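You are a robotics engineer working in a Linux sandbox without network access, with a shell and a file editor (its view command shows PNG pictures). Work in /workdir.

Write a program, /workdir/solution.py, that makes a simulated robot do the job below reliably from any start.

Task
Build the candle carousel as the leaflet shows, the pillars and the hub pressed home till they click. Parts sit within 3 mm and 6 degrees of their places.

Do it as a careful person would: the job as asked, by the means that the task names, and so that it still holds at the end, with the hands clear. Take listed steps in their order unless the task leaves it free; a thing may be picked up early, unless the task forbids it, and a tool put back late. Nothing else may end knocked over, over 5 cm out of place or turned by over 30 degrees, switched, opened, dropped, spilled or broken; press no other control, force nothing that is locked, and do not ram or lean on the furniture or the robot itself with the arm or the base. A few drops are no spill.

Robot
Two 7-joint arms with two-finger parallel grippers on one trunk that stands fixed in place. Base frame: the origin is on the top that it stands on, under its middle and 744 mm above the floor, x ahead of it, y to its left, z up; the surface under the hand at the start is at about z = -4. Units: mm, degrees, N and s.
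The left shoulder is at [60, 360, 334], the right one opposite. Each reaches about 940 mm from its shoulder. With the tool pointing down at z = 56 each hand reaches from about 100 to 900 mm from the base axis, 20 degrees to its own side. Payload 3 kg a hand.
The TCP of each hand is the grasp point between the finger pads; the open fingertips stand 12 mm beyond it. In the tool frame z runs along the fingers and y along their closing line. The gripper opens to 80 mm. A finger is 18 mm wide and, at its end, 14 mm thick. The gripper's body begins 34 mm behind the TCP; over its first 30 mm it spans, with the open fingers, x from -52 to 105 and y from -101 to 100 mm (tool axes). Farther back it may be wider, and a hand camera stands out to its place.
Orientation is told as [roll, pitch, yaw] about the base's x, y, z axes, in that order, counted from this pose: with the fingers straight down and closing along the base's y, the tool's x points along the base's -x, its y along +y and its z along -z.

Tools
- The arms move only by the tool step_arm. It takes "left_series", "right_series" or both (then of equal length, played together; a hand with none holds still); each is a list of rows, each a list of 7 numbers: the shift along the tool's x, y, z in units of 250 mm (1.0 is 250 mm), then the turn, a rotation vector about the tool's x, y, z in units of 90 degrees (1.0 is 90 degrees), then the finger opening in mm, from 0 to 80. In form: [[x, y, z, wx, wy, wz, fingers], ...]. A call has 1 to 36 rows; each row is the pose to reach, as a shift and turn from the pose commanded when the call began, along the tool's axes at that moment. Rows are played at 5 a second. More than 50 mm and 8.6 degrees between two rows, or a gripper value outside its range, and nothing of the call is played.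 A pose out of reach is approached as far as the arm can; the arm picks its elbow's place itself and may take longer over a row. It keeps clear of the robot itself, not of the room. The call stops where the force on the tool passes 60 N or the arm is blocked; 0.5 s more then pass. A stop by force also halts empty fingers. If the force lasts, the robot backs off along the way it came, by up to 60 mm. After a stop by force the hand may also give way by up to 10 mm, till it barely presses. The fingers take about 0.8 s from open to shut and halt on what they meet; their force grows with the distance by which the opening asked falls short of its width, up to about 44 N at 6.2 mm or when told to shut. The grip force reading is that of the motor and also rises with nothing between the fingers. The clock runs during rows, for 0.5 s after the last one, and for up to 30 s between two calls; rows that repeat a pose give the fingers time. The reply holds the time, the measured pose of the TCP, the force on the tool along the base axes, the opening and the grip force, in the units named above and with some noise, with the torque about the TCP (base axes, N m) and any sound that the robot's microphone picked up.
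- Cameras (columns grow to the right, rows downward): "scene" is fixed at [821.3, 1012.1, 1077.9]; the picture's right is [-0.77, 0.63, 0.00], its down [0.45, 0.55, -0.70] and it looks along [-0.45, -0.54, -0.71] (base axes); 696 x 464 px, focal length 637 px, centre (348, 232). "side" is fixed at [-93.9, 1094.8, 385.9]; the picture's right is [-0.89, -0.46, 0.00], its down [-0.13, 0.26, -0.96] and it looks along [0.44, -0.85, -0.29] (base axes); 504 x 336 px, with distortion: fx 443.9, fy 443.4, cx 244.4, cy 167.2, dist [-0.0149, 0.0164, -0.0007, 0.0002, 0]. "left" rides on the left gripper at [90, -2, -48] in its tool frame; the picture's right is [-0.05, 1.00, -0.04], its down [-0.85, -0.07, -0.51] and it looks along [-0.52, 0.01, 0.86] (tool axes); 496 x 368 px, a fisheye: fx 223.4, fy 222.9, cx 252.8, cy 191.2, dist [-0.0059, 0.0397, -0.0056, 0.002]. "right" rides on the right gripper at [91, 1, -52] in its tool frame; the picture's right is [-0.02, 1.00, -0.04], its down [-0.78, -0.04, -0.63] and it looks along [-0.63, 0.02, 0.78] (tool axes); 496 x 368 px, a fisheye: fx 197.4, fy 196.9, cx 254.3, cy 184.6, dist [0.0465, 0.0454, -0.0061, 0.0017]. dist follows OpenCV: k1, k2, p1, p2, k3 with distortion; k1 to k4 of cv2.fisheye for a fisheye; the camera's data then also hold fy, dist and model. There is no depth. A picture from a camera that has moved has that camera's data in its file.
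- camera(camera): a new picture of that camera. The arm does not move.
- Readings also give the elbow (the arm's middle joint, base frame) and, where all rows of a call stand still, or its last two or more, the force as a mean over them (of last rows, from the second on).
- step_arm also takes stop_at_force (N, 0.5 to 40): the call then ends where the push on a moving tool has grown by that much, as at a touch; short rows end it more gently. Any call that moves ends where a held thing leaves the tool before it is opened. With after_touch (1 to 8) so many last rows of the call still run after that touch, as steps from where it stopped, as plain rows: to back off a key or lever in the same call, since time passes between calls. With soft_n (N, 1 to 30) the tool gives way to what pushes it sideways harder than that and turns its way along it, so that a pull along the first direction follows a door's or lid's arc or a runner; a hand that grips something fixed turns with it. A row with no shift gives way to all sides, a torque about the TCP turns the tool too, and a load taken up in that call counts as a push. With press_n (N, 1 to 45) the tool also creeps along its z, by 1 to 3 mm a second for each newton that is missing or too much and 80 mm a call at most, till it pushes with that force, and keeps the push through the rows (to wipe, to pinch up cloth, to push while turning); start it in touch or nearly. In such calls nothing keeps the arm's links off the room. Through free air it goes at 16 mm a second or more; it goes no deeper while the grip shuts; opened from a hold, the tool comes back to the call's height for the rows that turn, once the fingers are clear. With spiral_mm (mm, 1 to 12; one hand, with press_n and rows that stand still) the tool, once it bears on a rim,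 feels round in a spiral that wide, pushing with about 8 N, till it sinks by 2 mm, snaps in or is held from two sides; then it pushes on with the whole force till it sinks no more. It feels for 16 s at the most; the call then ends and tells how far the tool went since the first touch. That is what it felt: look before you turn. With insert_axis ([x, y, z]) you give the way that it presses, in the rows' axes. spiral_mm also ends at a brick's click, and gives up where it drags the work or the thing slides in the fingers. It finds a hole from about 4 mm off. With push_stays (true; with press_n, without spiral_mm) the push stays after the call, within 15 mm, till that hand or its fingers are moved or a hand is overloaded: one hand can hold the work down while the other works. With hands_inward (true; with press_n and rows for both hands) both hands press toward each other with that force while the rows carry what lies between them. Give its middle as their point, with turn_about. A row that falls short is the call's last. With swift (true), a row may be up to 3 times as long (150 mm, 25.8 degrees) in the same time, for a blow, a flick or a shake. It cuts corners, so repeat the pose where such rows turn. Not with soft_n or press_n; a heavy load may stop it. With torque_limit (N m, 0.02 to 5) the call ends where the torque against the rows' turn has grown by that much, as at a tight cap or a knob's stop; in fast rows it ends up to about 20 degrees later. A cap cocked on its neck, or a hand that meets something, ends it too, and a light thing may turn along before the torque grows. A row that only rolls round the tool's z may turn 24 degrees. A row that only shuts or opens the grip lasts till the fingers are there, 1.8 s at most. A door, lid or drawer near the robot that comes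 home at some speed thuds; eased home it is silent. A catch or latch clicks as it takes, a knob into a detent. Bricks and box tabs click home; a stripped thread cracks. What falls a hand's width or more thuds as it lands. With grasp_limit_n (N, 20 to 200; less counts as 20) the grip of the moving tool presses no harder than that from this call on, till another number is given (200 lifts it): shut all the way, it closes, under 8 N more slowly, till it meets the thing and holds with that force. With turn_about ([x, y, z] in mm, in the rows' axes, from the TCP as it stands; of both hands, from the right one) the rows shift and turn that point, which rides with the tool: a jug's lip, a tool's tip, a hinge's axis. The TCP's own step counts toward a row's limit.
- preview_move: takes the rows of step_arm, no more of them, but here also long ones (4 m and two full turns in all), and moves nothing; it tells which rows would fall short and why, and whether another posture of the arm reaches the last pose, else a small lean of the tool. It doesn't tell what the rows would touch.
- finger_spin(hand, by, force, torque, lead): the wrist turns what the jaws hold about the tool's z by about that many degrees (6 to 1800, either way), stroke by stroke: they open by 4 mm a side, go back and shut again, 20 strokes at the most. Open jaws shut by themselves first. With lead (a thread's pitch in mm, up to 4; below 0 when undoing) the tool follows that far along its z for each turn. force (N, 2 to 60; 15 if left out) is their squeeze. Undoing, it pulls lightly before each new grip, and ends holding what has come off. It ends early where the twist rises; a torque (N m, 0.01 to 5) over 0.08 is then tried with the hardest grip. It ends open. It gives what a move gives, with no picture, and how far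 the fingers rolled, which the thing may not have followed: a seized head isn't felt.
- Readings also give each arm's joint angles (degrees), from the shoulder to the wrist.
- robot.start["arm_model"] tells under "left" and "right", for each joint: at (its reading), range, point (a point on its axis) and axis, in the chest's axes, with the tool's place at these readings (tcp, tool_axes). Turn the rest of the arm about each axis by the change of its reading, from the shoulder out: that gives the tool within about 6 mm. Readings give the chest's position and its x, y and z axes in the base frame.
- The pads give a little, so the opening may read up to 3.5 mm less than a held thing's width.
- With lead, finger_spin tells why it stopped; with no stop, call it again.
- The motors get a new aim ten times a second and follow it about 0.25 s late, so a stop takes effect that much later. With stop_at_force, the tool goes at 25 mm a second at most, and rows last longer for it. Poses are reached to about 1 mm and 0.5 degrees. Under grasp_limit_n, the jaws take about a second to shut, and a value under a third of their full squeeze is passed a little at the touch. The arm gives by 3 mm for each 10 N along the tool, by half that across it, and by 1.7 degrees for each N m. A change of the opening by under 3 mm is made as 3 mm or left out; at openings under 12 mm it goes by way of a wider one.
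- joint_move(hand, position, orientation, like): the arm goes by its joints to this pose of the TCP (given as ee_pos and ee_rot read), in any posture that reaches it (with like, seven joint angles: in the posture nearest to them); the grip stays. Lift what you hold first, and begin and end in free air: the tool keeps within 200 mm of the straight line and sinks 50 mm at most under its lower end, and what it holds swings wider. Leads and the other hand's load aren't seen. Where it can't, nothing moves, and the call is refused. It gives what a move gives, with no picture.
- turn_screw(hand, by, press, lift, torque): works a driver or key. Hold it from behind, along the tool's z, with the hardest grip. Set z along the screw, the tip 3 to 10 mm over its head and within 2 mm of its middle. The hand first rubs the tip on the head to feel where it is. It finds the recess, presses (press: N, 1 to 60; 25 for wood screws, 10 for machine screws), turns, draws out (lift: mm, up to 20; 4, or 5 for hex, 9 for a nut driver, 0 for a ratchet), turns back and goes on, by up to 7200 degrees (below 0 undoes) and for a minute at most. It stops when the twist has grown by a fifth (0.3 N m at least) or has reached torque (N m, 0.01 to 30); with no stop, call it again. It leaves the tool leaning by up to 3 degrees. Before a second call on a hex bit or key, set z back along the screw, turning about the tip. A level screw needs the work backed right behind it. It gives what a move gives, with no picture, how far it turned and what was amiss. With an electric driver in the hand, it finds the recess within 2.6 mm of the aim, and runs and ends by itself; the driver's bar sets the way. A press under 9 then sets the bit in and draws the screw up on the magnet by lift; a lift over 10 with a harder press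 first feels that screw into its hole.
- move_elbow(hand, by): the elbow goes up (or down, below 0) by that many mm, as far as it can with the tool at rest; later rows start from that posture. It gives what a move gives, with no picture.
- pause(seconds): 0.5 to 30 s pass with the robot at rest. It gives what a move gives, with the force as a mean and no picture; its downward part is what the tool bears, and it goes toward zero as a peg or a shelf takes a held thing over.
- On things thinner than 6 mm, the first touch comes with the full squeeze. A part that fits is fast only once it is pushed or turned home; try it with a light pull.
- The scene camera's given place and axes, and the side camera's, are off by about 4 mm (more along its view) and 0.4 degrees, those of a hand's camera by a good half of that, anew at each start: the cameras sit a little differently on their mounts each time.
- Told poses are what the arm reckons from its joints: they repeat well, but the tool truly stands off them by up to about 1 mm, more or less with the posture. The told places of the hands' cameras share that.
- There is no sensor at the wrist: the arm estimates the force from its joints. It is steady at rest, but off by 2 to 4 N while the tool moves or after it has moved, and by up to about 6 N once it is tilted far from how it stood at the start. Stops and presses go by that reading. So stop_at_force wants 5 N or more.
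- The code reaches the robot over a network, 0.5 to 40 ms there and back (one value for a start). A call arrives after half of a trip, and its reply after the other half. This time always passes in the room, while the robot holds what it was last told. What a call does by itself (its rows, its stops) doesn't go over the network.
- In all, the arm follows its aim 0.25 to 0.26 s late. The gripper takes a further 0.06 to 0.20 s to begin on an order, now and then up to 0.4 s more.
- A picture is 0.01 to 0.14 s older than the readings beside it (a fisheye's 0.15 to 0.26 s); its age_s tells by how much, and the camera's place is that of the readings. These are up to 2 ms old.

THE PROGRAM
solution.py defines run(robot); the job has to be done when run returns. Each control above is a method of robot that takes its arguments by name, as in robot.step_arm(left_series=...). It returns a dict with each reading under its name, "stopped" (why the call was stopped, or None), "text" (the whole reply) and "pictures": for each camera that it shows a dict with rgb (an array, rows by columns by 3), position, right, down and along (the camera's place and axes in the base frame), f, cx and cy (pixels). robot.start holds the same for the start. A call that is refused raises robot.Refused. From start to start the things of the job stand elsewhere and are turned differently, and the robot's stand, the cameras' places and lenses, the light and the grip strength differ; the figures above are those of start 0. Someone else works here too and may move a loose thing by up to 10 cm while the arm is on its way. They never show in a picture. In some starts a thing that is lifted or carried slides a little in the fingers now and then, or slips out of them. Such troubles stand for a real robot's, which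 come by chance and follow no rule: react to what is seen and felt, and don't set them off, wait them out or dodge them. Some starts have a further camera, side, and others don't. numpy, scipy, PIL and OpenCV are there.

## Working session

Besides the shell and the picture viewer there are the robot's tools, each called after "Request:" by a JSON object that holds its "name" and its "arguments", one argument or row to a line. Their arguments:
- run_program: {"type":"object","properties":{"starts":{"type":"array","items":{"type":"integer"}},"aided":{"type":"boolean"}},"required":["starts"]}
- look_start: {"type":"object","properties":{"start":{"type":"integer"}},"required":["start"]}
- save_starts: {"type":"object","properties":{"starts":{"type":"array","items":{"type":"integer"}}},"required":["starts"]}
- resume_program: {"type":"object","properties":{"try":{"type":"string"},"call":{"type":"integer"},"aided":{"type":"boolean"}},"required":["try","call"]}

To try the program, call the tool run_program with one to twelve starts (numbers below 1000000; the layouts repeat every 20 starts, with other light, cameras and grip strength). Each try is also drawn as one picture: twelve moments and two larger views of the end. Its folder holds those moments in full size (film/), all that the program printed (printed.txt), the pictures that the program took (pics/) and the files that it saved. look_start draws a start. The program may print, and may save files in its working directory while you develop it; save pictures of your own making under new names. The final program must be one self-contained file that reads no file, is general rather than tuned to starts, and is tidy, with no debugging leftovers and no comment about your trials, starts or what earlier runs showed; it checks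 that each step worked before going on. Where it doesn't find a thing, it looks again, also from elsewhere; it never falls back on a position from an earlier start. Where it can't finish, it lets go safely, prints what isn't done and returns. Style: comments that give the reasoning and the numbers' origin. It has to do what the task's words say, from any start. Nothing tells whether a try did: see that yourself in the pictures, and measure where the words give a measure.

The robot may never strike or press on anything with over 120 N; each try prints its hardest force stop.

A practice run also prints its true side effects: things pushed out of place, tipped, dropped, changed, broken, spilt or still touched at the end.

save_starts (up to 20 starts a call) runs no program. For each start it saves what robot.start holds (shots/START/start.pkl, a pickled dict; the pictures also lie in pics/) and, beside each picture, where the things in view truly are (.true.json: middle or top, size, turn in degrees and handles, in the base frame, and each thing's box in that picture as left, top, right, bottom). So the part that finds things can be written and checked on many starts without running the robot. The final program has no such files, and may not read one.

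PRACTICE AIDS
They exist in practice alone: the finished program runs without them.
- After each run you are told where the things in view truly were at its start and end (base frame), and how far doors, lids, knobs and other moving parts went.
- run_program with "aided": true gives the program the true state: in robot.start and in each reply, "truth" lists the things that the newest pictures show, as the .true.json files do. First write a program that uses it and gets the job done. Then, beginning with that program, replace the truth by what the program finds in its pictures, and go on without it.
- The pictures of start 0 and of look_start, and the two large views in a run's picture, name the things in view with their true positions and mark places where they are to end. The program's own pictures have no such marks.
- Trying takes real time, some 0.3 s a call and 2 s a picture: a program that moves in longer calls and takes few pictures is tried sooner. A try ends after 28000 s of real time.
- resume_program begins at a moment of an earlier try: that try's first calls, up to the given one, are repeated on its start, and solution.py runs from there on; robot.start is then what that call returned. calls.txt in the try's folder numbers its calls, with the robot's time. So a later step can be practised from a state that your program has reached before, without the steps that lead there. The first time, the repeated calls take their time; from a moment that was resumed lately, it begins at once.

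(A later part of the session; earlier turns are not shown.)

```bash
cd /workdir; ls runs | tail -15; bash dev/sum.sh 044 10 170; wc -l src/*.py
```

```text
043_start24
043_start30
043_start36
044_start39
044_start40
044_start41
044_start42
044_start43
044_start44
044_start45
044_start46
044_start48
044_start49
044_start56
044_start7
== 044_start7
[261 354s] !! side bell agr 0.74 n 32 tcp [-0.7 -0. 0.6] rot [0. 0.1 0. ] foot [-0.7 -0.1 0.6] w 17.2 | true mid-mine [ 0.3 -0.3 0.8] foot 70.0 tilt 3 yaw 180.0
[550 678s] >> joint_move stopped (right hand): the held thing left the tool; the commanded pose is now the measured one ['heard: thud, thud']
[551 679s] !! the crown left the fingers
[555 682s] !! check crown agr 0.08 n 156 in seat [0.5 0.8 0.1] lean 0.3 yaw 122.6 | true mid-mine [ 69.3 58. -161.2] foot -39.0 tilt 141 yaw 24.0
[561 692s] !! check crown agr 0.09 n 684 in seat [0.3 1.6 0. ] lean 0.7 yaw 121.2 | true mid-mine [ 70.3 58. -161.2] foot -39.0 tilt 141 yaw 24.0
[561 692s] !! crown: it has not stayed in its place
[603 759s] !! crown: no hand can take it
[689 910s] !! Not done: no hand can take it; not mounted: crown, hub, vane, vane, vane, vane, vane, vane
[689 910s] RETURNED
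== 044_start39
[225 321s] !! the bell is not where it was
[231 327s] !! toadstool: something was moved
[398 525s] !! side candle agr 0.93 n 93 tcp [-5. -0.5 19.3] rot [-0.2 -0.9 -0. ] foot [-5.9 -0.3 19. ] w 12.5 | true mid-mine [-0. 1. -1.7] foot 37.0 tilt 1 yaw 28.0
[398 525s] !! candle: a close look calls for another plan
[537 674s] !! side pillar agr 0.93 n 269 tcp [-0.9 0.2 11.6] rot [0.1 0. 0. ] foot [-0.8 -0. 11.6] w 16.5 
[745 900s] !! side vane agr 0.85 n 176 tcp [-0.7 -0.1 0.2] rot [0.2 3. 0.5] foot [ 1.1 -0.1 -0.8] w 11.0 | true mid-mine [ 1.3 -2. -1.2] foot 237.0 tilt 2 yaw 139.0
[746 902s] !! vane: it stopped 8.1 mm above its place
[758 914s] !! vane: a close look calls for another plan
[767 927s] !! side vane agr 0.81 n 220 tcp [-2.3 0.5 3.4] rot [-0. 0.7 -0.5] foot [-1.9 0.3 3.1] w 10.8 | true mid-mine [-2. -2.1 -0.4] foot 274.0 tilt 5 yaw 36.0
[1057 1265s] !! The carousel is built.
== 044_start40
[929 1122s] !! The carousel is built.
[929 1122s] RETURNED
== 044_start41
[941 1111s] !! The carousel is built.
[941 1111s] RETURNED
== 044_start42
[981 1168s] !! The carousel is built.
[981 1168s] RETURNED
== 044_start43
[150 220s] !! side disc agr 0.94 n 622 tcp [0.1 0.4 6.5] rot [-0.1 0.7 4.6] foot [0.5 0.5 6.5] w 14.8 | true mid-mine [-0.5 -0.4 -0.1] foot 50.0 tilt 0 yaw 10.0
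[298 403s] !! tree: the tree slid in the fingers
[306 413s] !! side tree agr 0.96 n 159 tcp [-0.2 0. 6.4] rot [-0.3 0.2 -0.1] foot [-0.1 0.2 6.5] w 18.3 | true mid-mine [-0.3 0.7 0.1] foot 237.0 tilt 2 yaw 96.0
[400 519s] !! side candle agr 0.97 n 98 tcp [-4.9 -0.2 12. ] rot [-0. 0.4 -0. ] foot [-4.5 -0.2 12.2] w 12.2 | true mid-mine [-0.2 -0.5 1.1] foot 42.0 tilt 0 yaw -120.0
[400 519s] !! candle: a close look calls for another plan
[983 1162s] !! The carousel is built.
[983 1162s] RETURNED
== 044_start44
[82 132s] !! the spindle left the fingers
[814 924s] !! side vane agr 0.94 n 175 tcp [-2.7 -0. 2.9] rot [-0.5 1. 0.2] foot [-2.2 0.3 2.6] w 10.0 | true mid-mine [ 0.6 -1.2 -1.1] foot 223.0 tilt 1 yaw 125.0
[987 1127s] !! The carousel is built.
[987 1127s] RETURNED
== 044_start45
[930 1074s] !! The carousel is built.
[930 1074s] RETURNED
== 044_start46
[243 330s] !! side bell agr 0.77 n 59 tcp [-3.4 0.4 1.9] rot [-0.2 4.6 -0.1] foot [-0.9 0.5 3.6] w 17.2 | true mid-mine [0.2 0.5 1.2] foot 69.0 tilt 1 yaw -135.0
[277 373s] !! side tree agr 0.94 n 79 tcp [-0.4 0.1 3.9] rot [-0.1 -1.7 -0. ] foot [-1.6 0.3 3.4] w 14.4 | true mid-mine [-0.5 0.1 -0.4] foot 84.0 tilt 4 yaw -138.0
[806 912s] !! side vane agr 0.96 n 130 tcp [-1.6 0.1 4.5] rot [0.1 9.4 0.5] foot [3.4 0.2 1.1] w 10.4 | true mid-mine [ 0.8 0.1 -1.1] foot 258.0 tilt 9 yaw 165.0
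[940 1068s] !! The carousel is built.
[940 1068s] RETURNED
== 044_start48
[247 331s] !! side bell agr 0.95 n 90 tcp [-1. -0. 1.2] rot [ 0.1 -1.1 0.1] foot [-1.6 -0.1 0.7] w 17.6 | true mid-mine [ 0.2 -0.2 -0.3] foot 84.0 tilt 3 yaw 145.0
[930 1070s] !! The carousel is built.
[930 1070s] RETURNED
== 044_start49
[35 68s] !! the base is not where it was
[171 238s] !! disc: the left arm stopped: out of reach
[175 244s] !! disc: the left arm has no free way
[177 247s] !! disc: the left arm stopped: out of reach
[181 253s] !! disc: the left arm has no free way
[183 256s] !! disc: the left arm stopped: out of reach
[187 262s] !! disc: the left arm has no free way
[189 266s] !! disc: the left arm stopped: out of reach
[193 272s] !! disc: the left arm has no free way
[200 292s] !! Not done: the left arm has no free way; not mounted: disc, toadstool, bell, tree, candle, candle, candle, pillar, pillar, pillar, crown, hub, vane, vane, va
== 044_start56
[607 685s] !! side hub agr 0.66 n 590 tcp [-1.2 0.2 1.4] rot [-0.5 1.6 0.2] foot [-0.5 0.4 1.8] w 53.4 
[936 1048s] !! The carousel is built.
[936 1048s] RETURNED
    13 src/a_head.py
   110 src/b_geom.py
    68 src/c_kin.py
   165 src/d_solid.py
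   120 src/e_parts.py
   361 src/f_vision.py
   297 src/g_world.py
   327 src/h_arm.py
   286 src/i_plan.py
   138 src/j_survey.py
   486 src/k_build.py
  2371 total
```

```bash
cd /workdir; cat src/k_build.py
```

```text
# ---------------------------------------------------------------------------
# Building
# ---------------------------------------------------------------------------
# The leaflet's steps, in its order. A place is (part, what it goes on, radius, angle, height, depth of the fit).
STEPS = [
    [("spindle", "base", 0, 0, 22, 24)],
    [("disc", "base", 0, 0, 51.3, 185.7)],
    [(kind, "disc", PEG_RING, angle, 6.3, 10.2) for kind, (_, angle) in SPOTS.items()],
    [("candle", "base", CANDLE_RING, angle, 22.8, 15.2) for angle in (30, 150, 270)],
    [("pillar", "base", PILLAR_RING, angle, 24, 16) for angle in (90, 210, 330)],
    [("crown", "base", 0, 0, 189.8, 46.6)],
    [("hub", "crown", 0, 0, 32.5, 14.5)],
    [("vane", "hub", VANE_RING, angle, 21, 18.2) for angle in range(0, 360, 60)],
]
CLICKING = ("pillar", "hub")
TIGHT = ("candle", *CLICKING)
HARDEST_PRESS = 50  # N; no fit needs more than 42, and the reading may be off by 6
CLICKS = {"click", "snap"}  # what the microphone may call it
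ASIDE = {"disc": 110, "crown": 50, "hub": 50, "vane": 75}  # they hide their seats till they are moved this far
# The fits have about 0.6 mm of play, and the pictures err most along the camera's view.
PROBES = [(0, 0), (1.3, 0), (-1.3, 0), (0, 1.3), (0, -1.3), (2.6, 0), (-2.6, 0)]
PATIENCE = 15  # setbacks with one part before the job is given up

Source = namedtuple("Source", "grip posture pose seat local")


class Builder:
    def __init__(self, robot):
        self.world = World()
        self.arms = left, right = [Arm(robot, name, self.world) for name in ("left", "right")]
        left.other, right.other = right, left
        self.lookout = Lookout(self.world, self.arms)
        self.seats, self.flaws = {}, []
        self.arm, self.source = left, None  # the arm at work, and where it took its part from
        self.tray_way_back = None

    def open_seats(self, step):
        """The seats of a step that are still empty."""
        scale = self.world.scale
        for kind, owner, radius, angle, height, depth in step:
            period = 120 if kind == "disc" else PERIODS.get(kind, 1)
            local = upright(polar(radius, angle, height) * scale, angle)
            self.seats.setdefault((kind, angle), Seat(kind, self.world.the(owner), local, depth * scale, period))
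        seats = [self.seats[kind, angle] for kind, _, _, angle, _, _ in step]
        return [seat for seat in seats if all(thing.seat is not seat for thing in self.world.things)]

    def build(self):
        setbacks = fumbles = 0  # since a seat was filled, and since a part was gripped
        while (seats := next(filter(None, map(self.open_seats, STEPS)), None)) or self.tray_way_back:
            try:
                if self.arm.has_slid:
                    self.sight_held(self.arm.look())
                self.lookout.find_lost(self.arm)
                if fumbles % 4 == 3:
                    self.put_back()
                    raise Changed("it was put down, as a fresh grip may do better")
                if not seats:
                    self.return_tray()
                elif not self.free_vanes(seats) and self.advance(seats) in seats:
                    setbacks = 0
            except Failed as failure:
                print(f"{seats[0].kind if seats else 'tray'}: {failure}")
                self.arm = self.arm.other if self.arm.other.held else self.arm
                setbacks, fumbles = setbacks + 1, fumbles + 1
                if setbacks > PATIENCE or isinstance(failure, Missing):
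                    raise
            fumbles *= bool(self.arm.held)

    def free_vanes(self, seats):
        """Slides the tray outward once all vanes left on it are too near the shoulder; tells whether it did."""
        arm, vanes = self.arms[1], [thing for thing in self.world.on_tray() if thing.kind == "vane"]
        if seats[0].kind != "vane" or self.arm.held or self.tray_way_back or not 0 < len(vanes) < COUNTS["vane"]:
            return False
        if max(norm((vane.pose[:3, 3] - arm.chain.shoulder)[:2]) for vane in vanes) > EASY_REACH:
            return False
        path = plan_tray_path(self.world, arm, vanes)
        if path:
            self.slide_tray(path, [path[0], self.world.the("tray").pose])
        return bool(path)

    def return_tray(self):
        self.slide_tray(self.tray_way_back, None)

    def slide_tray(self, path, way_back):
        """Drags the tray by its rack through these poses."""
        def level(T):
            return upright((*T[:2, 3], self.world.table), bearing(T[:3, 0]))

        def follow(T):
            for thing, place in places.items():
                thing.pose = level(T) @ place

        self.arm = arm = self.arms[1]
        tray = self.world.the("tray")
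        stand = plan_tray_grip(self.world, arm, path)
        arm.other.park()
        self.take_hold(stand, RACK_GRIP)
        grasp = inverse(level(tray.pose)) @ arm.pose
        places = {thing: inverse(level(tray.pose)) @ thing.pose for thing in [tray, *self.world.on_tray()]}
        try:
            # It weighs about 4 N, so a push of 15 N means that it has met something.
            if any(arm.feel(level(T) @ grasp, force=15) > 15 for T in path):
                way_back = way_back or path[-1:]
                raise Failed("the tray met something")
        finally:
            self.tray_way_back = way_back
            follow(arm.pose @ inverse(grasp))
            arm.grip(RACK_GRIP.opening)
            arm.move(shifted(arm.pose, 90 * UP))
        follow(self.sight(tray, [arm.look()]).pose)

    def plan(self, arms, things, seats):
        """The move that takes one of these like parts to a seat, or else to a socket to be gripped anew there."""
        world, kind = self.world, things[0].kind
        goals = [seat for seat in seats if seat.kind == kind]
        # The sockets are free till the pillars come.
        stages = [Seat(kind, world.the("base"), pose(polar(PILLAR_RING, angle, 39.5) * world.scale), 0, 60)
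                  for angle in (90, 210, 330)]
        if kind == "disc":
            if not (things[0].seat or (things[0].parent and self.source.grip is SIDE_GRIP)):
                return plan_move(world, arms, things, stages, GRIPS[kind])  # on the tray it lies too low for that grip
            if (move := plan_move(world, arms, things, goals, [SIDE_GRIP])).cost < 35:
                return move
            goals[0].period = 6  # it spins freely, so the turn that the leaflet shows is only the first choice
            return plan_move(world, arms, things, goals, [SIDE_GRIP])
        move = plan_move(world, arms, things, goals, GRIPS[kind])
        if kind in SPOTS and not things[0].staged and not (move.place and move.place.cost < 20):
            return plan_move(world, arms, things, stages, GRIPS[kind])
        return move

    def next_pick(self, seats):
        moves = []
        for kind in sorted({seat.kind for seat in seats}):
            things = [thing for thing in self.world.all(kind) if thing.seat not in self.seats.values()]
            fallen = [thing for thing in things if not thing.seat and self.world.is_fallen(kind, thing.pose)]
            if (move := self.plan(self.arms, things, seats)).pick:
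                moves.append(move)
            elif fallen and (move := plan_rescue(self.world, self.arms, fallen[0])).pick:
                return move
        if not moves:
            thing = (fallen or things)[0]
            thing.lost = thing.parent is None  # it may lie otherwise than was seen
            raise Failed("no hand can take it")
        # Of the figures, the one with the least room goes first, while the disc is still bare.
        return max(moves, key=lambda move: move.place.cost + move.cost - 3 * move.pick.cost)

    def next_for_held(self, seats):
        """Where the held part goes: to its seat or, if it is held by its foot, into the other hand."""
        arm, thing, move = self.arm, self.arm.held, NO_MOVE
        arm.other.park()
        if not any(self.source.grip is grip for grip in FOOT_GRIPS[thing.kind]):
            move = self.plan([arm], [thing], seats)
        else:
            meetings = meeting_poses(arm)
            while not move.pick and (view := arm.look_from(meetings)):
                self.sight_held(view)
                move = self.plan([arm.other], [thing], seats)
        if move is NO_MOVE:
            self.put_back()
            raise Changed("it was put down, as this grip leads nowhere")
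        return move

    def advance(self, seats):
        """Takes up the next part, or puts the held one in its seat; returns that part or that seat."""
        move = self.next_for_held(seats) if self.arm.held else self.next_pick(seats)
        stand = move.pick or move.place
        self.arm = stand.arm
        try:
            if not self.arm.other.held:
                self.arm.other.park()
            if move.pick:
                self.pick(stand, move.grip)
            else:
                self.place(stand)
        except Failed as failure:
            if not isinstance(failure, (Changed, Slipped)):
                self.world.failures.append(stand.tool)
                if move.pick and stand.subject.parent is None:
                    stand.subject.lost = True
            raise
        return stand.subject

    def sight(self, thing, views):
        """Corrects the pose of a thing, after that of what it is mounted on."""
        if thing.seat:
            self.sight(thing.parent, views)
        if thing.seat or thing.kind == "base":
            seen = self.world.sight_mounted(thing, views)
        else:
            seen = self.world.sight_loose(thing.kind, views, thing.pose, [thing])
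        if seen.agreement > (0.4 if thing.kind == "spindle" else 0.5):
            thing.pose = seen.pose
        elif seen.count > 100 or not (thing.seat or thing.kind == "base"):  # a held part may hide all of it
            if thing.seat and not thing.seat.depth:
                thing.attach(None)
            thing.lost = thing.parent is None
            raise Failed(f"the {thing.kind} does not show where it should be")
        return seen

    def sight_held(self, view, doubted=False):
        """Corrects the part's pose in the fingers."""
        arm, thing, taken = self.arm, self.arm.held, view.tool @ self.source.local
        views, others = [view], [*self.world.solids(), (view.hand, view.tool)]
        # Its errors are told at the TCP, with y along the closing line and z along the part.
        about = view.tool @ pose(axes=turn((0, bearing(self.source.local[[2, 0], 2]), 0)))
        spin = {"disc": 8, "crown": 8, "hub": 8, "vane": 4}.get(thing.kind, 0)  # a round neck rolls as the pads shut

        def fit(guess, doubt):
            return Sighting([(thing.shape, np.eye(4))], views, guess, doubt, others, about)

        def merit(rival):
            """The pictures and the opening must both agree, and a pose gains nothing by being half hidden."""
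            x, y, z = apply(inverse(view.tool) @ rival.pose, thing.shape.skin).T
            pinched = y[(np.abs(x) < 10) & (z > -9) & (z < 13)]
            misfit = not len(pinched) or not -2 < np.ptp(pinched) - arm.width < 6
            return 0.4 + (rival.agreement - 0.4) * min(1, (rival.count + 1) / (seen.count + 1)) - 0.2 * misfit

        def as_taken():
            """One view tells little along its own line, and the part's height was well known when it was taken."""
            return likeliest(fit(nudged(taken, vec(0, 0, 0, 0, 0, rolled), about), (1, 0.7, 0.4, 0.7, 1.5, spin))
                             for rolled in ((0, -12, 12) if thing.kind in THREADED else (0,)))

        def as_slid():
            """It may have slid down or turned, but only between the flat pads."""
            down = view.tool[:3, :3] @ unit(-view.tool[2, :3] * (1, 0, 1))
            hunted = (hunt(thing.shape, views, shifted(taken, down * slide), (2.5, 0, 3, 0, 5, spin), about, others)
                      for slide in range(0, 37, 6))
            return max((fit(T, (2, 0.7, 2, 0.7, 3, spin)) for T in (taken, *hunted)), key=merit)

        seen, doubted = as_taken(), doubted or arm.has_slid
        if not doubted and (merit(seen) < 0.85 or norm((seen.pose - taken)[:3, 3]) > 2):
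            doubted = merit(seen) < 0.6 or merit(as_slid()) > merit(seen) + 0.06
        if doubted:
            views += arm.other.look_across(thing.middle)
            seen = as_taken()
            if merit(slid := as_slid()) > merit(seen) + 0.08 / len(views) * (not arm.has_slid):
                seen, self.source = slid, self.source._replace(local=inverse(view.tool) @ slid.pose)
        arm.known_width = arm.width
        if seen.agreement < (0.4 if thing.kind == "spindle" else 0.5):
            raise Failed(f"the {thing.kind} does not show in the fingers as it was taken")
        thing.local, view.load[0] = inverse(view.tool) @ seen.pose, (thing.shape, seen.pose)
        return seen

    def take_hold(self, stand, grip):
        """Comes down on a thing, with a look from above, and shuts the fingers on it; returns the last view."""
        arm, thing = stand.arm, stand.subject
        arm.grip(grip.opening)
        arm.travel(stand.posture)
        views = [self.lookout.watch(arm)] + ([arm.other.look()] if arm.other.held else [])
        self.sight(thing, views)
        goal, above = thing.pose @ stand.grasp, arm.pose
        stand.confirm(goal)
        arm.move(shifted(goal, 0.7 * (above - stand.tool)[:3, 3]))
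        try:
            free, lying = arm.force, lean_of(thing.pose) > 45
            short, push = arm.feel(goal), (arm.force - free)[2]
            if short > (5 if lying else 2):
                raise Failed("the fingers touched something on their way down")
            if grounded := lying and (short > 1.2 or push > 4):  # they would drag the tray as they shut
                arm.move(shifted(arm.pose, UP * (1.5 + 0.3 * max(push, 0))))
            views.append(arm.look())
            self.sight(thing, views)
            goal = thing.pose @ stand.grasp
            if lying:
                goal[2, 3] = max(goal[2, 3], arm.pose[2, 3] - (not grounded))
            arm.settle(goal)
            arm.grip(0, grasp_limit_n=20 if thing.kind in SPOTS else 200)  # a hard grip squeezes a taper out
            # Under the full squeeze the pads give by up to 3.5 mm.
            if not -5 < arm.width - grip.width * self.world.scale < 2 or arm.width < 2:
                raise Failed(f"the fingers shut to {arm.width:.1f} mm")
        except Failed:
            arm.grip(grip.opening)
            arm.move(above)
            raise
        return views[-1]

    def pick(self, stand, grip):
        arm, giver, thing = stand.arm, stand.arm.other, stand.subject
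        before = self.take_hold(stand, grip)
        self.source = Source(grip, stand.posture, thing.pose, thing.seat, inverse(arm.pose) @ thing.pose)
        handed, way_out = giver.held, thing.pose[:3, 2] if lean_of(thing.pose) < 7 else UP
        thing.attach(arm)
        arm.known_width = arm.width
        if handed:
            self.source = self.source._replace(posture=None, pose=pose(thing.pose[:3, 3]))
            giver.grip(giver.width + 10)
            giver.move(giver.pose @ pose((0, 0, -HAND_GAP)), 80)
        elif thing.kind in RACKED:
            arm.move(shifted(arm.pose, way_out * 30), 25)
            if way_out is not UP and self.world.rack_has_risen(thing, self.source.pose, before, arm.look()):
                self.put_back()
                raise Failed("it jammed in its hole")
        else:
            arm.move(shifted(arm.pose, way_out * 8), 50)

    def put_back(self):
        """Sets the held part down: where it stood or, if it had fallen, where there is more room."""
        arm, thing, source = self.arm, self.arm.held, self.source
        fallen = not source.seat and self.world.is_fallen(thing.kind, source.pose)
        rest = fallen and plan_rest(self.world, arm, source.pose).place
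        if not rest and source.posture is None:
            raise Failed("there is no room to put it down")
        arm.other.park()
        if rest or norm((thing.pose - source.pose)[:2, 3]) > 10:
            arm.travel((rest or source).posture)
        above = arm.pose
        if thing.kind in RACKED and not fallen:
            self.enter(arm, shifted(source.pose, UP * 27), shifted(source.pose, -UP))
        else:
            goal = rest.tool if rest else source.pose @ inverse(thing.local)
            arm.settle(shifted(goal, 12 * UP))
            arm.feel(shifted(goal, -2 * UP), 15)
        thing.attach(source.seat and source.seat.owner, source.seat)
        if not fallen:
            thing.pose = source.pose
        arm.grip(arm.width + 16)
        arm.move(above)
        thing.lost = fallen  # it may roll

    @staticmethod
    def enter(arm, outside, inside):
        """Lowers the held part from one pose toward another; where it meets a rim, it tries a little aside."""
        thing = arm.held
        for ahead, aside in PROBES:
            probe = turn(UP * (bearing(arm.pose[:3, 1]) - 90)) @ (ahead, aside, 0)
            arm.settle(shifted(outside, probe), thing.local)
            arm.feel(shifted(inside, probe) @ inverse(thing.local), 12)
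            if (outside - thing.pose)[2, 3] > min(7, (outside - inside)[2, 3] - 4):
                return
        arm.move(shifted(arm.pose, 15 * UP), 50)
        raise Failed("it found no way in")

    def place(self, stand):
        arm, seat, thing = stand.arm, stand.subject, stand.arm.held
        spun = stand.grasp @ thing.local  # the part's turn in its seat
        threaded = thing.kind in THREADED and seat.depth > 0
        spindle = self.world.the("spindle")

        def over(height, share=0):
            """The part's pose over its seat; by share it follows the lean of the spindle's tip."""
            tip = apply(spindle.pose, UP * spindle.shape.skin[:, 2].max())
            return shifted(seat.pose @ pose(UP * height) @ spun, share * (tip - seat.pose[:3, 3]) * (1, 1, 0))

        try:
            arm.travel(stand.posture)
            views = [self.lookout.watch(arm)]
            self.sight_held(views[0])
            if thing.kind in ("disc", "hub"):  # they spin freely, so the hand keeps its turn however they have rolled
                spun = upright((0, 0, 0), bearing((stand.grasp @ thing.local)[:3, 0]))
            if thing.kind in ASIDE and seat.depth:
                views += arm.look_past(ASIDE[thing.kind])
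            self.sight(seat.owner, views)
            if threaded:
                self.sight(spindle, views)
            stand.confirm(over(0) @ inverse(thing.local))
            arm.settle(over(seat.depth + 8, threaded), thing.local)
            views.append(arm.look())
            self.sight_held(views[-1])
            if not threaded:
                self.sight(seat.owner, views)
            self.insert(seat, over, threaded)
        except Slipped as failure:
            if norm((thing.pose - seat.pose)[:2, 3]) > 10:
                raise
            print(failure)  # from so near it may well have dropped into its seat
        unpressed, thing.lost = thing.lost and thing.kind in TIGHT, False
        thing.staged = not seat.depth
        thing.attach(seat.owner, seat)
        thing.pose = over(0) @ pose(axes=turn((0, 2 * (thing.kind == "vane"), 0)))  # a vane droops in its hole
        arm.grip(arm.width + (9 if thing.kind in ("vane", *SPOTS) else 16))
        for goal in [shifted(arm.pose, shift) for shift in stand.retreat]:
            arm.move(goal)
        views = [arm.look()]
        self.check(thing, views, unpressed)
        if thing.kind in ("spindle", "disc", *SPOTS) and seat.depth:  # its lean follows the load
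            self.sight(spindle, views)

    def insert(self, seat, over, threaded):
        """Takes the held part from just over its seat all the way in, or back up."""
        arm, thing = self.arm, self.arm.held
        above, arm.heard = arm.pose, set()
        if threaded and thing.kind != "hub":
            self.enter(arm, over(seat.depth + 2.5, 1), over(seat.depth - 22, 1))
            # Once the tip is through, the part stands the spindle upright.
            for height, speed in ((seat.depth - 24, 12), (15, 25)):
                if arm.feel(over(height) @ inverse(thing.local), speed) > 3:
                    arm.move(above, 50)
                    raise Failed("it caught on the spindle")
            self.enter(arm, over(14), over(-1.5))
        else:
            self.enter(arm, over(seat.depth + 2.5, threaded), over(-1.5))
        if seat.height_of(thing) < seat.depth - 3 and (thing.kind in TIGHT or seat.height_of(thing) > 1.5):
            self.press(arm, seat)
        if arm.heard & CLICKS or thing.kind == "spindle":  # once in its bearing, that sinks by its own weight
            return
        if seat.height_of(thing) > 2.5:  # or it is home, and has slid in the fingers
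            self.sight_held(arm.look(), doubted=True)
        if (short := seat.height_of(thing)) > 2.5:
            arm.move(above, 50)
            raise Failed(f"it stopped {short:.1f} mm above its place")
        if thing.kind in CLICKING:
            self.flaws.append(f"a {thing.kind} was pressed with {HARDEST_PRESS} N, but no click was heard")

    def sits_right(self, thing, views, least):
        """Whether the views show a mounted part within the task's 3 mm and 6 degrees, and that sighting."""
        self.sight(thing.parent, views)
        seen = self.world.sight_mounted(thing, views)
        off = inverse(thing.seat.pose) @ seen.pose
        return seen.agreement > least and norm(off[:3, 3]) < 3 and lean_of(off) < 6, seen

    def check(self, thing, views, unpressed):
        """A part that isn't fast in its seat, not even as seen from other sides, is to be taken up again."""
        right, seen = self.sits_right(thing, views, 0.65)
        if not right:
            right, seen = self.sits_right(thing, views + self.arm.look_around(thing.middle, 170), 0.45)
        shows = seen.agreement > 0.45
        if not unpressed and (right or (shows and not thing.seat.depth)):
            return
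        if not unpressed and (thing.kind in CLICKING or (shows and thing.kind in THREADED)):
            self.flaws.append(f"a {thing.kind} does not show right in its place")  # pulling at it would lift the rest
        elif shows:
            owner = thing.seat.owner
            thing.pose, thing.seat = seen.pose, Seat(thing.kind, owner, inverse(owner.pose) @ seen.pose, 0, 360)
            raise Failed("it does not sit right")
        else:
            thing.attach(None)
            thing.lost = True
            raise Failed("it has not stayed in its place")

    def press(self, arm, seat):
        """Presses the held part home. The arm gives way, so that a step of 3 mm adds only some 7 N."""
        thing, start, rest, aim = arm.held, arm.pose, arm.force, arm.pose
        most = HARDEST_PRESS if thing.kind in TIGHT else 14
        for _ in range(16):
            # Each step also undoes the arm's giving way sideways, which would tilt the part.
            before, goal = arm.pose, pose((*start[:2, 3], arm.pose[2, 3] - 3), start[:3, :3])
            if arm.heard & CLICKS:
                break
            if arm.line(goal)["stopped"]:
                return  # the robot has backed off by itself
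            aim, force = aim @ inverse(before) @ goal, norm(arm.force - rest)
            on_its_floor = force > 16 and (before - arm.pose)[2, 3] < 0.4 and seat.height_of(thing) < 0.7
            if force > most or (on_its_floor and thing.kind not in CLICKING):
                break
        arm.line(arm.pose @ inverse(aim) @ arm.pose)  # the aim comes back to where the tool is

    def let_go(self):
        """Opens the hand only once its part bears on something: its old place, or else whatever is below."""
        try:
            self.put_back()
        except Failed:
            if self.arm.held:
                drop = self.arm.held.skin[:, 2].min() - self.world.table
                self.arm.feel(shifted(self.arm.pose, -UP * drop))
                self.arm.held.attach(None)
                self.arm.grip(self.arm.width + 16)

    def park(self):
        self.arm.park()
        self.arm.other.park()

    def finish(self):
        """Leaves the hands empty and clear, and tells what isn't done."""
        for step, due in ((self.let_go, self.arm.held), (self.return_tray, self.tray_way_back), (self.park, True)):
            try:
                if due:
                    step()
            except Failed as failure:
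                self.flaws.append(str(failure))
        done = [key for key, seat in self.seats.items() if any(thing.seat is seat for thing in self.world.things)]
        left = [kind for step in STEPS for kind, _, _, angle, _, _ in step if (kind, angle) not in done]
        if left:
            self.flaws.append("not mounted: " + ", ".join(left))
        print("Not done: " + "; ".join(self.flaws) if self.flaws else "The carousel is built.")


def run(robot):
    builder = Builder(robot)
    try:
        builder.lookout.survey()
        builder.build()
    except Failed as failure:
        builder.flaws.append(str(failure))
    builder.finish()
```

```bash
cd /workdir; cat src/h_arm.py
```

```text
# ---------------------------------------------------------------------------
# An arm: its readings, its clearance from things, and moves that keep that clearance
# ---------------------------------------------------------------------------
CAMERA_POST = np.array([(20, 0, 40, 65), (-20, 0, 200, 45), (-60, 0, 360, 45)], float)  # between the shoulders
BERTH = 50  # the robot lets its arms come no closer to each other
WRIST_BERTH = 270  # nor a wrist to the other shoulder
TRAVEL_GAP = 22  # kept from everything on the way, where the path is known less well than at its ends


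class Arm:
    def __init__(self, robot, name, world):
        self.robot, self.name, self.world = robot, name, world
        self.side = 1 if name == "left" else -1
        self.other = None
        self.rest = pose((240, 690 * self.side, 470), tool_axes(60 * self.side))  # out of the other arm's way
        start = robot.start
        chest = pose(start["chest position"], np.array(start["chest axes"], float).T)
        self.chain = Chain(start["arm_model"][name], chest)
        self.read(start)
        self.opening, self.heard = 80.0, set()
        self.known_width = 0.0  # the opening when the held part was last seen
        self.camera = Camera(start["pictures"][name], self.pose)
        self.barred = np.zeros((0, 4))  # balls round the points to which the robot found no way
        self._hands = {}

    def read(self, reply):
        axes = Rotation.from_euler("xyz", reply[self.name + "_ee_rot"], degrees=True).as_matrix()
        self.pose = pose(reply[self.name + "_ee_pos"], axes @ FINGERS_DOWN)
        self.joints = vec(*reply[self.name + "_joint angles"])
        self.force = vec(*reply[self.name + "_wrist_force"])
        self.width = reply[self.name + "_gripper_width"]

    def call(self, control, **arguments):
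        try:
            reply = getattr(self.robot, control)(**arguments)
        except self.robot.Refused as refusal:
            raise Refused(f"{control} was refused: {refusal}") from None
        self.read(reply)
        self.other.read(reply)
        self.heard |= set(re.findall("[a-z]+", str(reply.get("heard", ""))))
        holder = self.other if self.other.held else self
        thing = holder.held
        # The thinnest part, the spindle, reads 3.5 to 6 mm, and the fingers may shut on it when another part leaves.
        if thing and holder.width < (8 if thing.kind in THREADED else 2):
            thing.attach(None)
            thing.lost, thing.staged = True, False
            holder.grip(holder.known_width + 4)
            raise Slipped(f"the {thing.kind} left the fingers")
        return reply

    @property
    def held(self):
        return next((thing for thing in self.world.things if thing.parent is self), None)

    @property
    def has_slid(self):
        return self.held and abs(self.width - self.known_width) > 1

    def look(self):
        self.call("pause", seconds=0.5)  # a picture is up to 0.26 s older than its readings
        view = View(self.camera, self.robot.camera(camera=self.name)["pictures"][self.name], self.width)
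        view.load = self.riders(self.pose)[1:] + [(finger_shape(self.other.width), self.other.pose)]
        return view

    def line(self, path, speed=150.0, dwell=0, **options):
        """Moves straight to a pose, or through a list of them, at speed (mm/s), then stands for dwell rows."""
        stops = [np.eye(4), *(inverse(self.pose) @ np.reshape(path, (-1, 4, 4)))]
        rows = []
        for A, B in zip(stops, stops[1:]):
            count = max(5 * norm((B - A)[:3, 3]) / speed, norm(turn_of(A[:3, :3].T @ B[:3, :3])) / 8)
            count = int(np.clip(np.ceil(count), 1, (36 - dwell) // (len(stops) - 1)))
            poses = [between(A, B, (k + 1) / count) for k in range(count)]
            rows += [np.r_[T[:3, 3] / 250, turn_of(T[:3, :3]) / 90, self.opening].tolist() for T in poses]
        return self.call("step_arm", **{self.name + "_series": rows + rows[-1:] * dwell}, **options)

    def move(self, path, speed=150.0):
        """A move through free air."""
        self.expect_arrival(self.line(path, speed), np.reshape(path, (-1, 4, 4))[-1])

    def expect_arrival(self, reply, goal):
        if reply["stopped"] or norm((goal - self.pose)[:3, 3]) > 6:
            self.call("pause", seconds=1)  # emptied fingers need this long to show it
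            if not self.has_slid:
                raise Failed(f"the {self.name} arm stopped: {reply['stopped'] or 'out of reach'}")
        if self.has_slid:
            raise Changed(f"the {self.held.kind} slid in the fingers")

    def feel(self, goal, speed=25.0, force=7):
        """A slow straight move that ends at a touch; tells by how many mm it fell short.

        The force reading is off by up to 4 N in motion, so a touch counts only if it comes again in its place.
        """
        for _ in range(4):
            before = self.pose
            if not self.line(goal, speed, stop_at_force=force)["stopped"] or norm((self.pose - before)[:3, 3]) < 1.5:
                break
        return norm((goal - self.pose)[:3, 3])

    def settle(self, goal, carried=np.eye(4)):
        """Brings a frame that rides on the tool to goal, mending what the joints' friction leaves over."""
        free = self.force
        self.move(goal @ inverse(carried), 100)
        for _ in range(3):
            miss = goal[:3, 3] - (self.pose @ carried)[:3, 3]
            if (norm(miss[:2]) < 0.25 and abs(miss[2]) < 0.6) or norm(self.force - free) > 9:
                break
            self.move(shifted(self.pose, miss))

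    def grip(self, opening, **options):
        opening = float(np.clip(opening, 0, 80))
        if opening != self.opening:
            self.opening = opening
            self.line(self.pose, dwell=1, **options)

    def hand(self, opening):
        key = round(opening), *self.camera.mount[:3, 3].round()
        if key not in self._hands:
            self._hands[key] = hand_shape(key[0], vec(*key[1:]))
        return self._hands[key]

    def links(self, joints):
        """Balls that cover the forearm and the wrist."""
        tool, points, axes = self.chain.forward(joints)
        elbow, wrist, cheek = points[3], points[4], points[4] - 75 * axes[5]
        balls = [(*elbow, 85), (*wrist, 75), (*cheek, 62), (*apply(tool, (0, 0, -215)), 62)]
        return np.array(balls + [(*(elbow + share * (cheek - elbow)), 70) for share in (0.25, 0.5, 0.75)])

    def fixtures(self, without=()):
        """Balls that cover the things, the post and the shoulders."""
        columns = [(*arm.chain.shoulder[:2], z, radius + berth) for arm, berth in ((self, 0), (self.other, BERTH))
                   for z, radius in ((30, 85), (110, 75), (190, 75), (arm.chain.shoulder[2], 100))]
        return np.vstack([self.world.obstacles(without), CAMERA_POST, columns])

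    def surroundings(self):
        """Balls that cover all that this arm must keep off: the fixtures and the other arm."""
        hand = apply(self.other.pose, self.other.hand(80).skin[::6])
        other = np.vstack([self.other.links(self.other.joints), np.c_[hand, np.zeros(len(hand))]])
        load = self.other.held.skin if self.other.held else np.zeros((0, 3))
        return np.vstack([self.fixtures(), self.barred, other + (0, 0, 0, BERTH), np.c_[load, np.zeros(len(load))]])

    def gap(self, shape, T, balls):
        """How far a shape at T stays from the balls, up to 30 mm."""
        near = balls[norm(balls[:, :3] - apply(T, shape.middle)) - balls[:, 3] < shape.radius + 30]
        centres, big = apply(inverse(T), near[:, :3]), near[:, 3] > 30
        distance = shape.distance(centres)
        if big.any():  # that bound is too low so far from the shape
            distance[big] = cdist(centres[big], shape.skin).min(1)
        return (distance - near[:, 3]).min(initial=30)

    def link_gap(self, joints, balls):
        links = self.links(joints)
        gaps = (cdist(links[:, :3], balls[:, :3]) - balls[:, 3]).min(1)
        return min((np.minimum(gaps, links[:, 2] - self.world.table) - links[:, 3]).min(),
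                   norm(links[1, :3] - self.other.chain.shoulder) - WRIST_BERTH)

    def riders(self, tool):
        return [(self.hand(self.width), tool)] + ([(self.held.shape, tool @ self.held.local)] if self.held else [])

    def room(self, tool, balls):
        """How far the hand and what it holds stay from the balls and above what isn't known."""
        return min(min(self.gap(shape, T, balls), apply(T, shape.skin)[:, 2].min() - self.world.floor)
                   for shape, T in self.riders(tool))

    def rooms(self, tool, balls):
        """How far they stay from the things, and from the robot, whose balls are the big ones."""
        return vec(*(min(self.gap(shape, T, balls[(balls[:, 3] > 30) == big]) for shape, T in self.riders(tool))
                     for big in (False, True)))

    def is_clear(self, joints, balls):
        return self.room(self.chain.forward(joints)[0], balls) > TRAVEL_GAP and self.link_gap(joints, balls) > 5

    def can_step(self, goal):
        """Whether a short straight move to goal is free and within reach."""
        joints, balls = self.chain.solve(goal, self.joints), self.surroundings()
        return (self.chain.is_easy(joints) and self.link_gap(joints, balls) > 5
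                and all(self.room(between(self.pose, goal, share), balls) > 8 for share in (0.25, 0.5, 0.75, 1)))

    def ways_up(self, joints, balls):
        """Yields the ways from this posture up into clear air, as (tool poses, last posture).

        They bend aside where they must, first of all away from a shoulder, which bulges and folds the elbow.
        """
        path = [self.chain.forward(joints)[0]]
        outward = bearing(min((path[0][:3, 3] - arm.chain.shoulder for arm in (self, self.other)), key=norm))
        room = self.rooms(path[0], balls)
        for _ in range(10):
            if self.is_clear(joints, balls):
                yield path, joints
            for angle, aside in [(0, 0), *product((0, 180, 90, -90), (15, 35))]:
                T = shifted(path[-1], polar(aside, outward + angle, 40))
                higher, needed = self.chain.solve(T, joints), np.minimum(8, room if aside else room - 4)
                if (self.chain.is_easy(higher) and self.link_gap(higher, balls) > min(0, self.link_gap(joints, balls))
                        and all((self.rooms(between(path[-1], T, share), balls) > needed).all()
                                for share in ((0.33, 0.67, 1) if aside else (1,)))):
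                    break
            else:
                return
            path, joints = [*path, T], higher

    def can_leave(self, joints, balls):
        """Whether a way up leads as high as most things reach."""
        return any(path[-1][2, 3] > self.world.table + 200 for path, _ in self.ways_up(joints, balls))

    def route(self, start, posture):
        """The lowest way between postures: (path up, postures before and after crossing over, path down), or None."""
        balls = self.surroundings()
        pairs = product(self.ways_up(start, balls), self.ways_up(posture, balls))
        for (up, first), (down, last) in sorted(pairs, key=lambda pair: np.hypot(len(pair[0][0]), len(pair[1][0]))):
            shares = np.linspace(0, 1, 3 + int(np.abs((last - first) * (2, 2, 2, 2, 1, 1, 0.5)).max() / 4))
            if all(self.is_clear(first + share * (last - first), balls) for share in [*shares[3::4], *shares]):
                return up[1:], first, last, down[-2::-1]
        return None

    def climb(self):
        """Backs out of a tight spot, upward or along the fingers, and leaves the elbow to the robot.

        Tells whether the hand has moved.
        """
        def room_toward(way):
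            return np.min([self.rooms(shifted(self.pose, far * way), balls) for far in (13, 27, 40)], axis=0)

        balls, start = self.surroundings(), self.pose
        needed = np.minimum(3, self.rooms(start, balls) - 4)
        for _ in range(8):
            ways = [way for way in (UP, -self.pose[:3, 2]) if (room_toward(way) > needed).all()]
            if not ways or self.can_leave(self.joints, balls):
                break
            self.move(shifted(self.pose, 40 * max(ways, key=lambda way: room_toward(way).sum())), 100)
        return norm((self.pose - start)[:3, 3]) > 10

    def travel(self, posture, route=None):
        """Rises as far as needed, crosses over by the joints and comes down to the posture."""
        route = route or self.route(self.joints, posture) or (self.climb() and self.route(self.joints, posture))
        if not route:
            # A detour with the hand high up and far out, where it has room to turn.
            via = (self.joints + posture) / 2
            via[1:6] = -10, 0, 100, 0, 90
            first, route = self.route(self.joints, via), self.route(via, posture)
            if not (first and route):
                raise Failed(f"the {self.name} arm has no free way")
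            self.travel(via, first)
        up, first, last, down = route
        if up:
            self.move(up, 210)
            if np.abs(self.joints - first).max() > 25:  # the robot has put its elbow elsewhere
                return self.travel(posture)
        # Short legs keep the robot's own path close to the one that was checked.
        first = self.joints
        legs = 1 + int(np.abs((last - first) * (1, 1, 1, 1, 1, 1, 0.5)).max() / 80)
        for leg in range(1, legs + 1):
            self.swing(first + (last - first) * leg / legs)
        self.barred = self.barred[:0]
        if down:
            self.move(down)

    def swing(self, joints):
        T = self.chain.forward(joints)[0]
        angles = Rotation.from_matrix(T[:3, :3] @ FINGERS_DOWN).as_euler("xyz", degrees=True)
        try:
            reply = self.call("joint_move", hand=self.name, position=T[:3, 3].tolist(),
                              orientation=angles.tolist(), like=joints.tolist())
        except Refused:
            self.barred = np.vstack([self.barred, (*T[:3, 3], 40)])
            raise
        self.expect_arrival(reply, T)

    @property
    def is_parked(self):
        return norm(self.rest[:3, 3] - self.pose[:3, 3]) < 30

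    def park(self):
        if not self.is_parked:
            self.travel(self.chain.postures(self.rest)[0])

    def viewpoint(self, eye, yaw, tilt):
        """The tool's pose that brings the camera to eye."""
        axes = tool_axes(yaw, tilt)
        return pose(eye - axes @ self.camera.mount[:3, 3], axes)

    def look_from(self, choices):
        """A view from the first of these tool poses that can be reached, else None."""
        balls = self.surroundings()
        for goal in choices:
            for posture in self.chain.postures(goal)[:1] if self.room(goal, balls) > TRAVEL_GAP else []:
                route = self.is_clear(posture, balls) and self.route(self.joints, posture)
                if route:
                    self.travel(posture, route)
                    return self.look()
        return None

    def look_past(self, distance):
        """Views from both sides of where the hand stands, past what it holds."""
        here, views = self.pose, []
        ahead = bearing(here[:3, 1]) - 90
        for side in (-1, 1):
            choices = (shifted(here, polar(distance, ahead + side * angle, up)) for up in (0, 15) for angle in (60, 90, 30))
            aside = next(filter(self.can_step, choices), None)
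            if aside is not None:
                self.move(aside)
                views.append(self.look())
                self.move(here)
        return views

    def look_at(self, point, distances, turns):
        """A view of a point, from the first distance and (yaw, tilt) of the hand that can be reached, as a list."""
        ray = unit(vec(-0.4, 0, 1))  # along it, in the tool's frame, the camera looks well past the fingers
        view = self.look_from(self.viewpoint(point - far * (tool_axes(*turned) @ ray), *turned)
                              for far, turned in product(distances, turns))
        return [view] if view else []

    def look_around(self, point, distance=260.0, sides=(-50, 50)):
        """Views of a point from above, one from each side of the line from the shoulder."""
        heading, views = bearing(point - self.chain.shoulder), []
        for side in sides:
            turns = [(heading + share * side, tilt) for share, tilt in ((1, 0), (1.7, 0), (1, 15), (0.5, 40))]
            views += self.look_at(point, distance + vec(0, 70, 150, 250), turns)
        return views

    def look_across(self, point):
        """A view from the side, under the other hand, after which this arm parks again."""
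        facing = bearing(self.chain.shoulder - point)  # tilted at this yaw, the fingers point away from the shoulder
        turns = product(facing - self.side * vec(40, 70, 10, 100, -30), (80, 95, 60))
        views = self.look_at(point, (230, 290, 360), list(turns))
        self.park()
        return views
```

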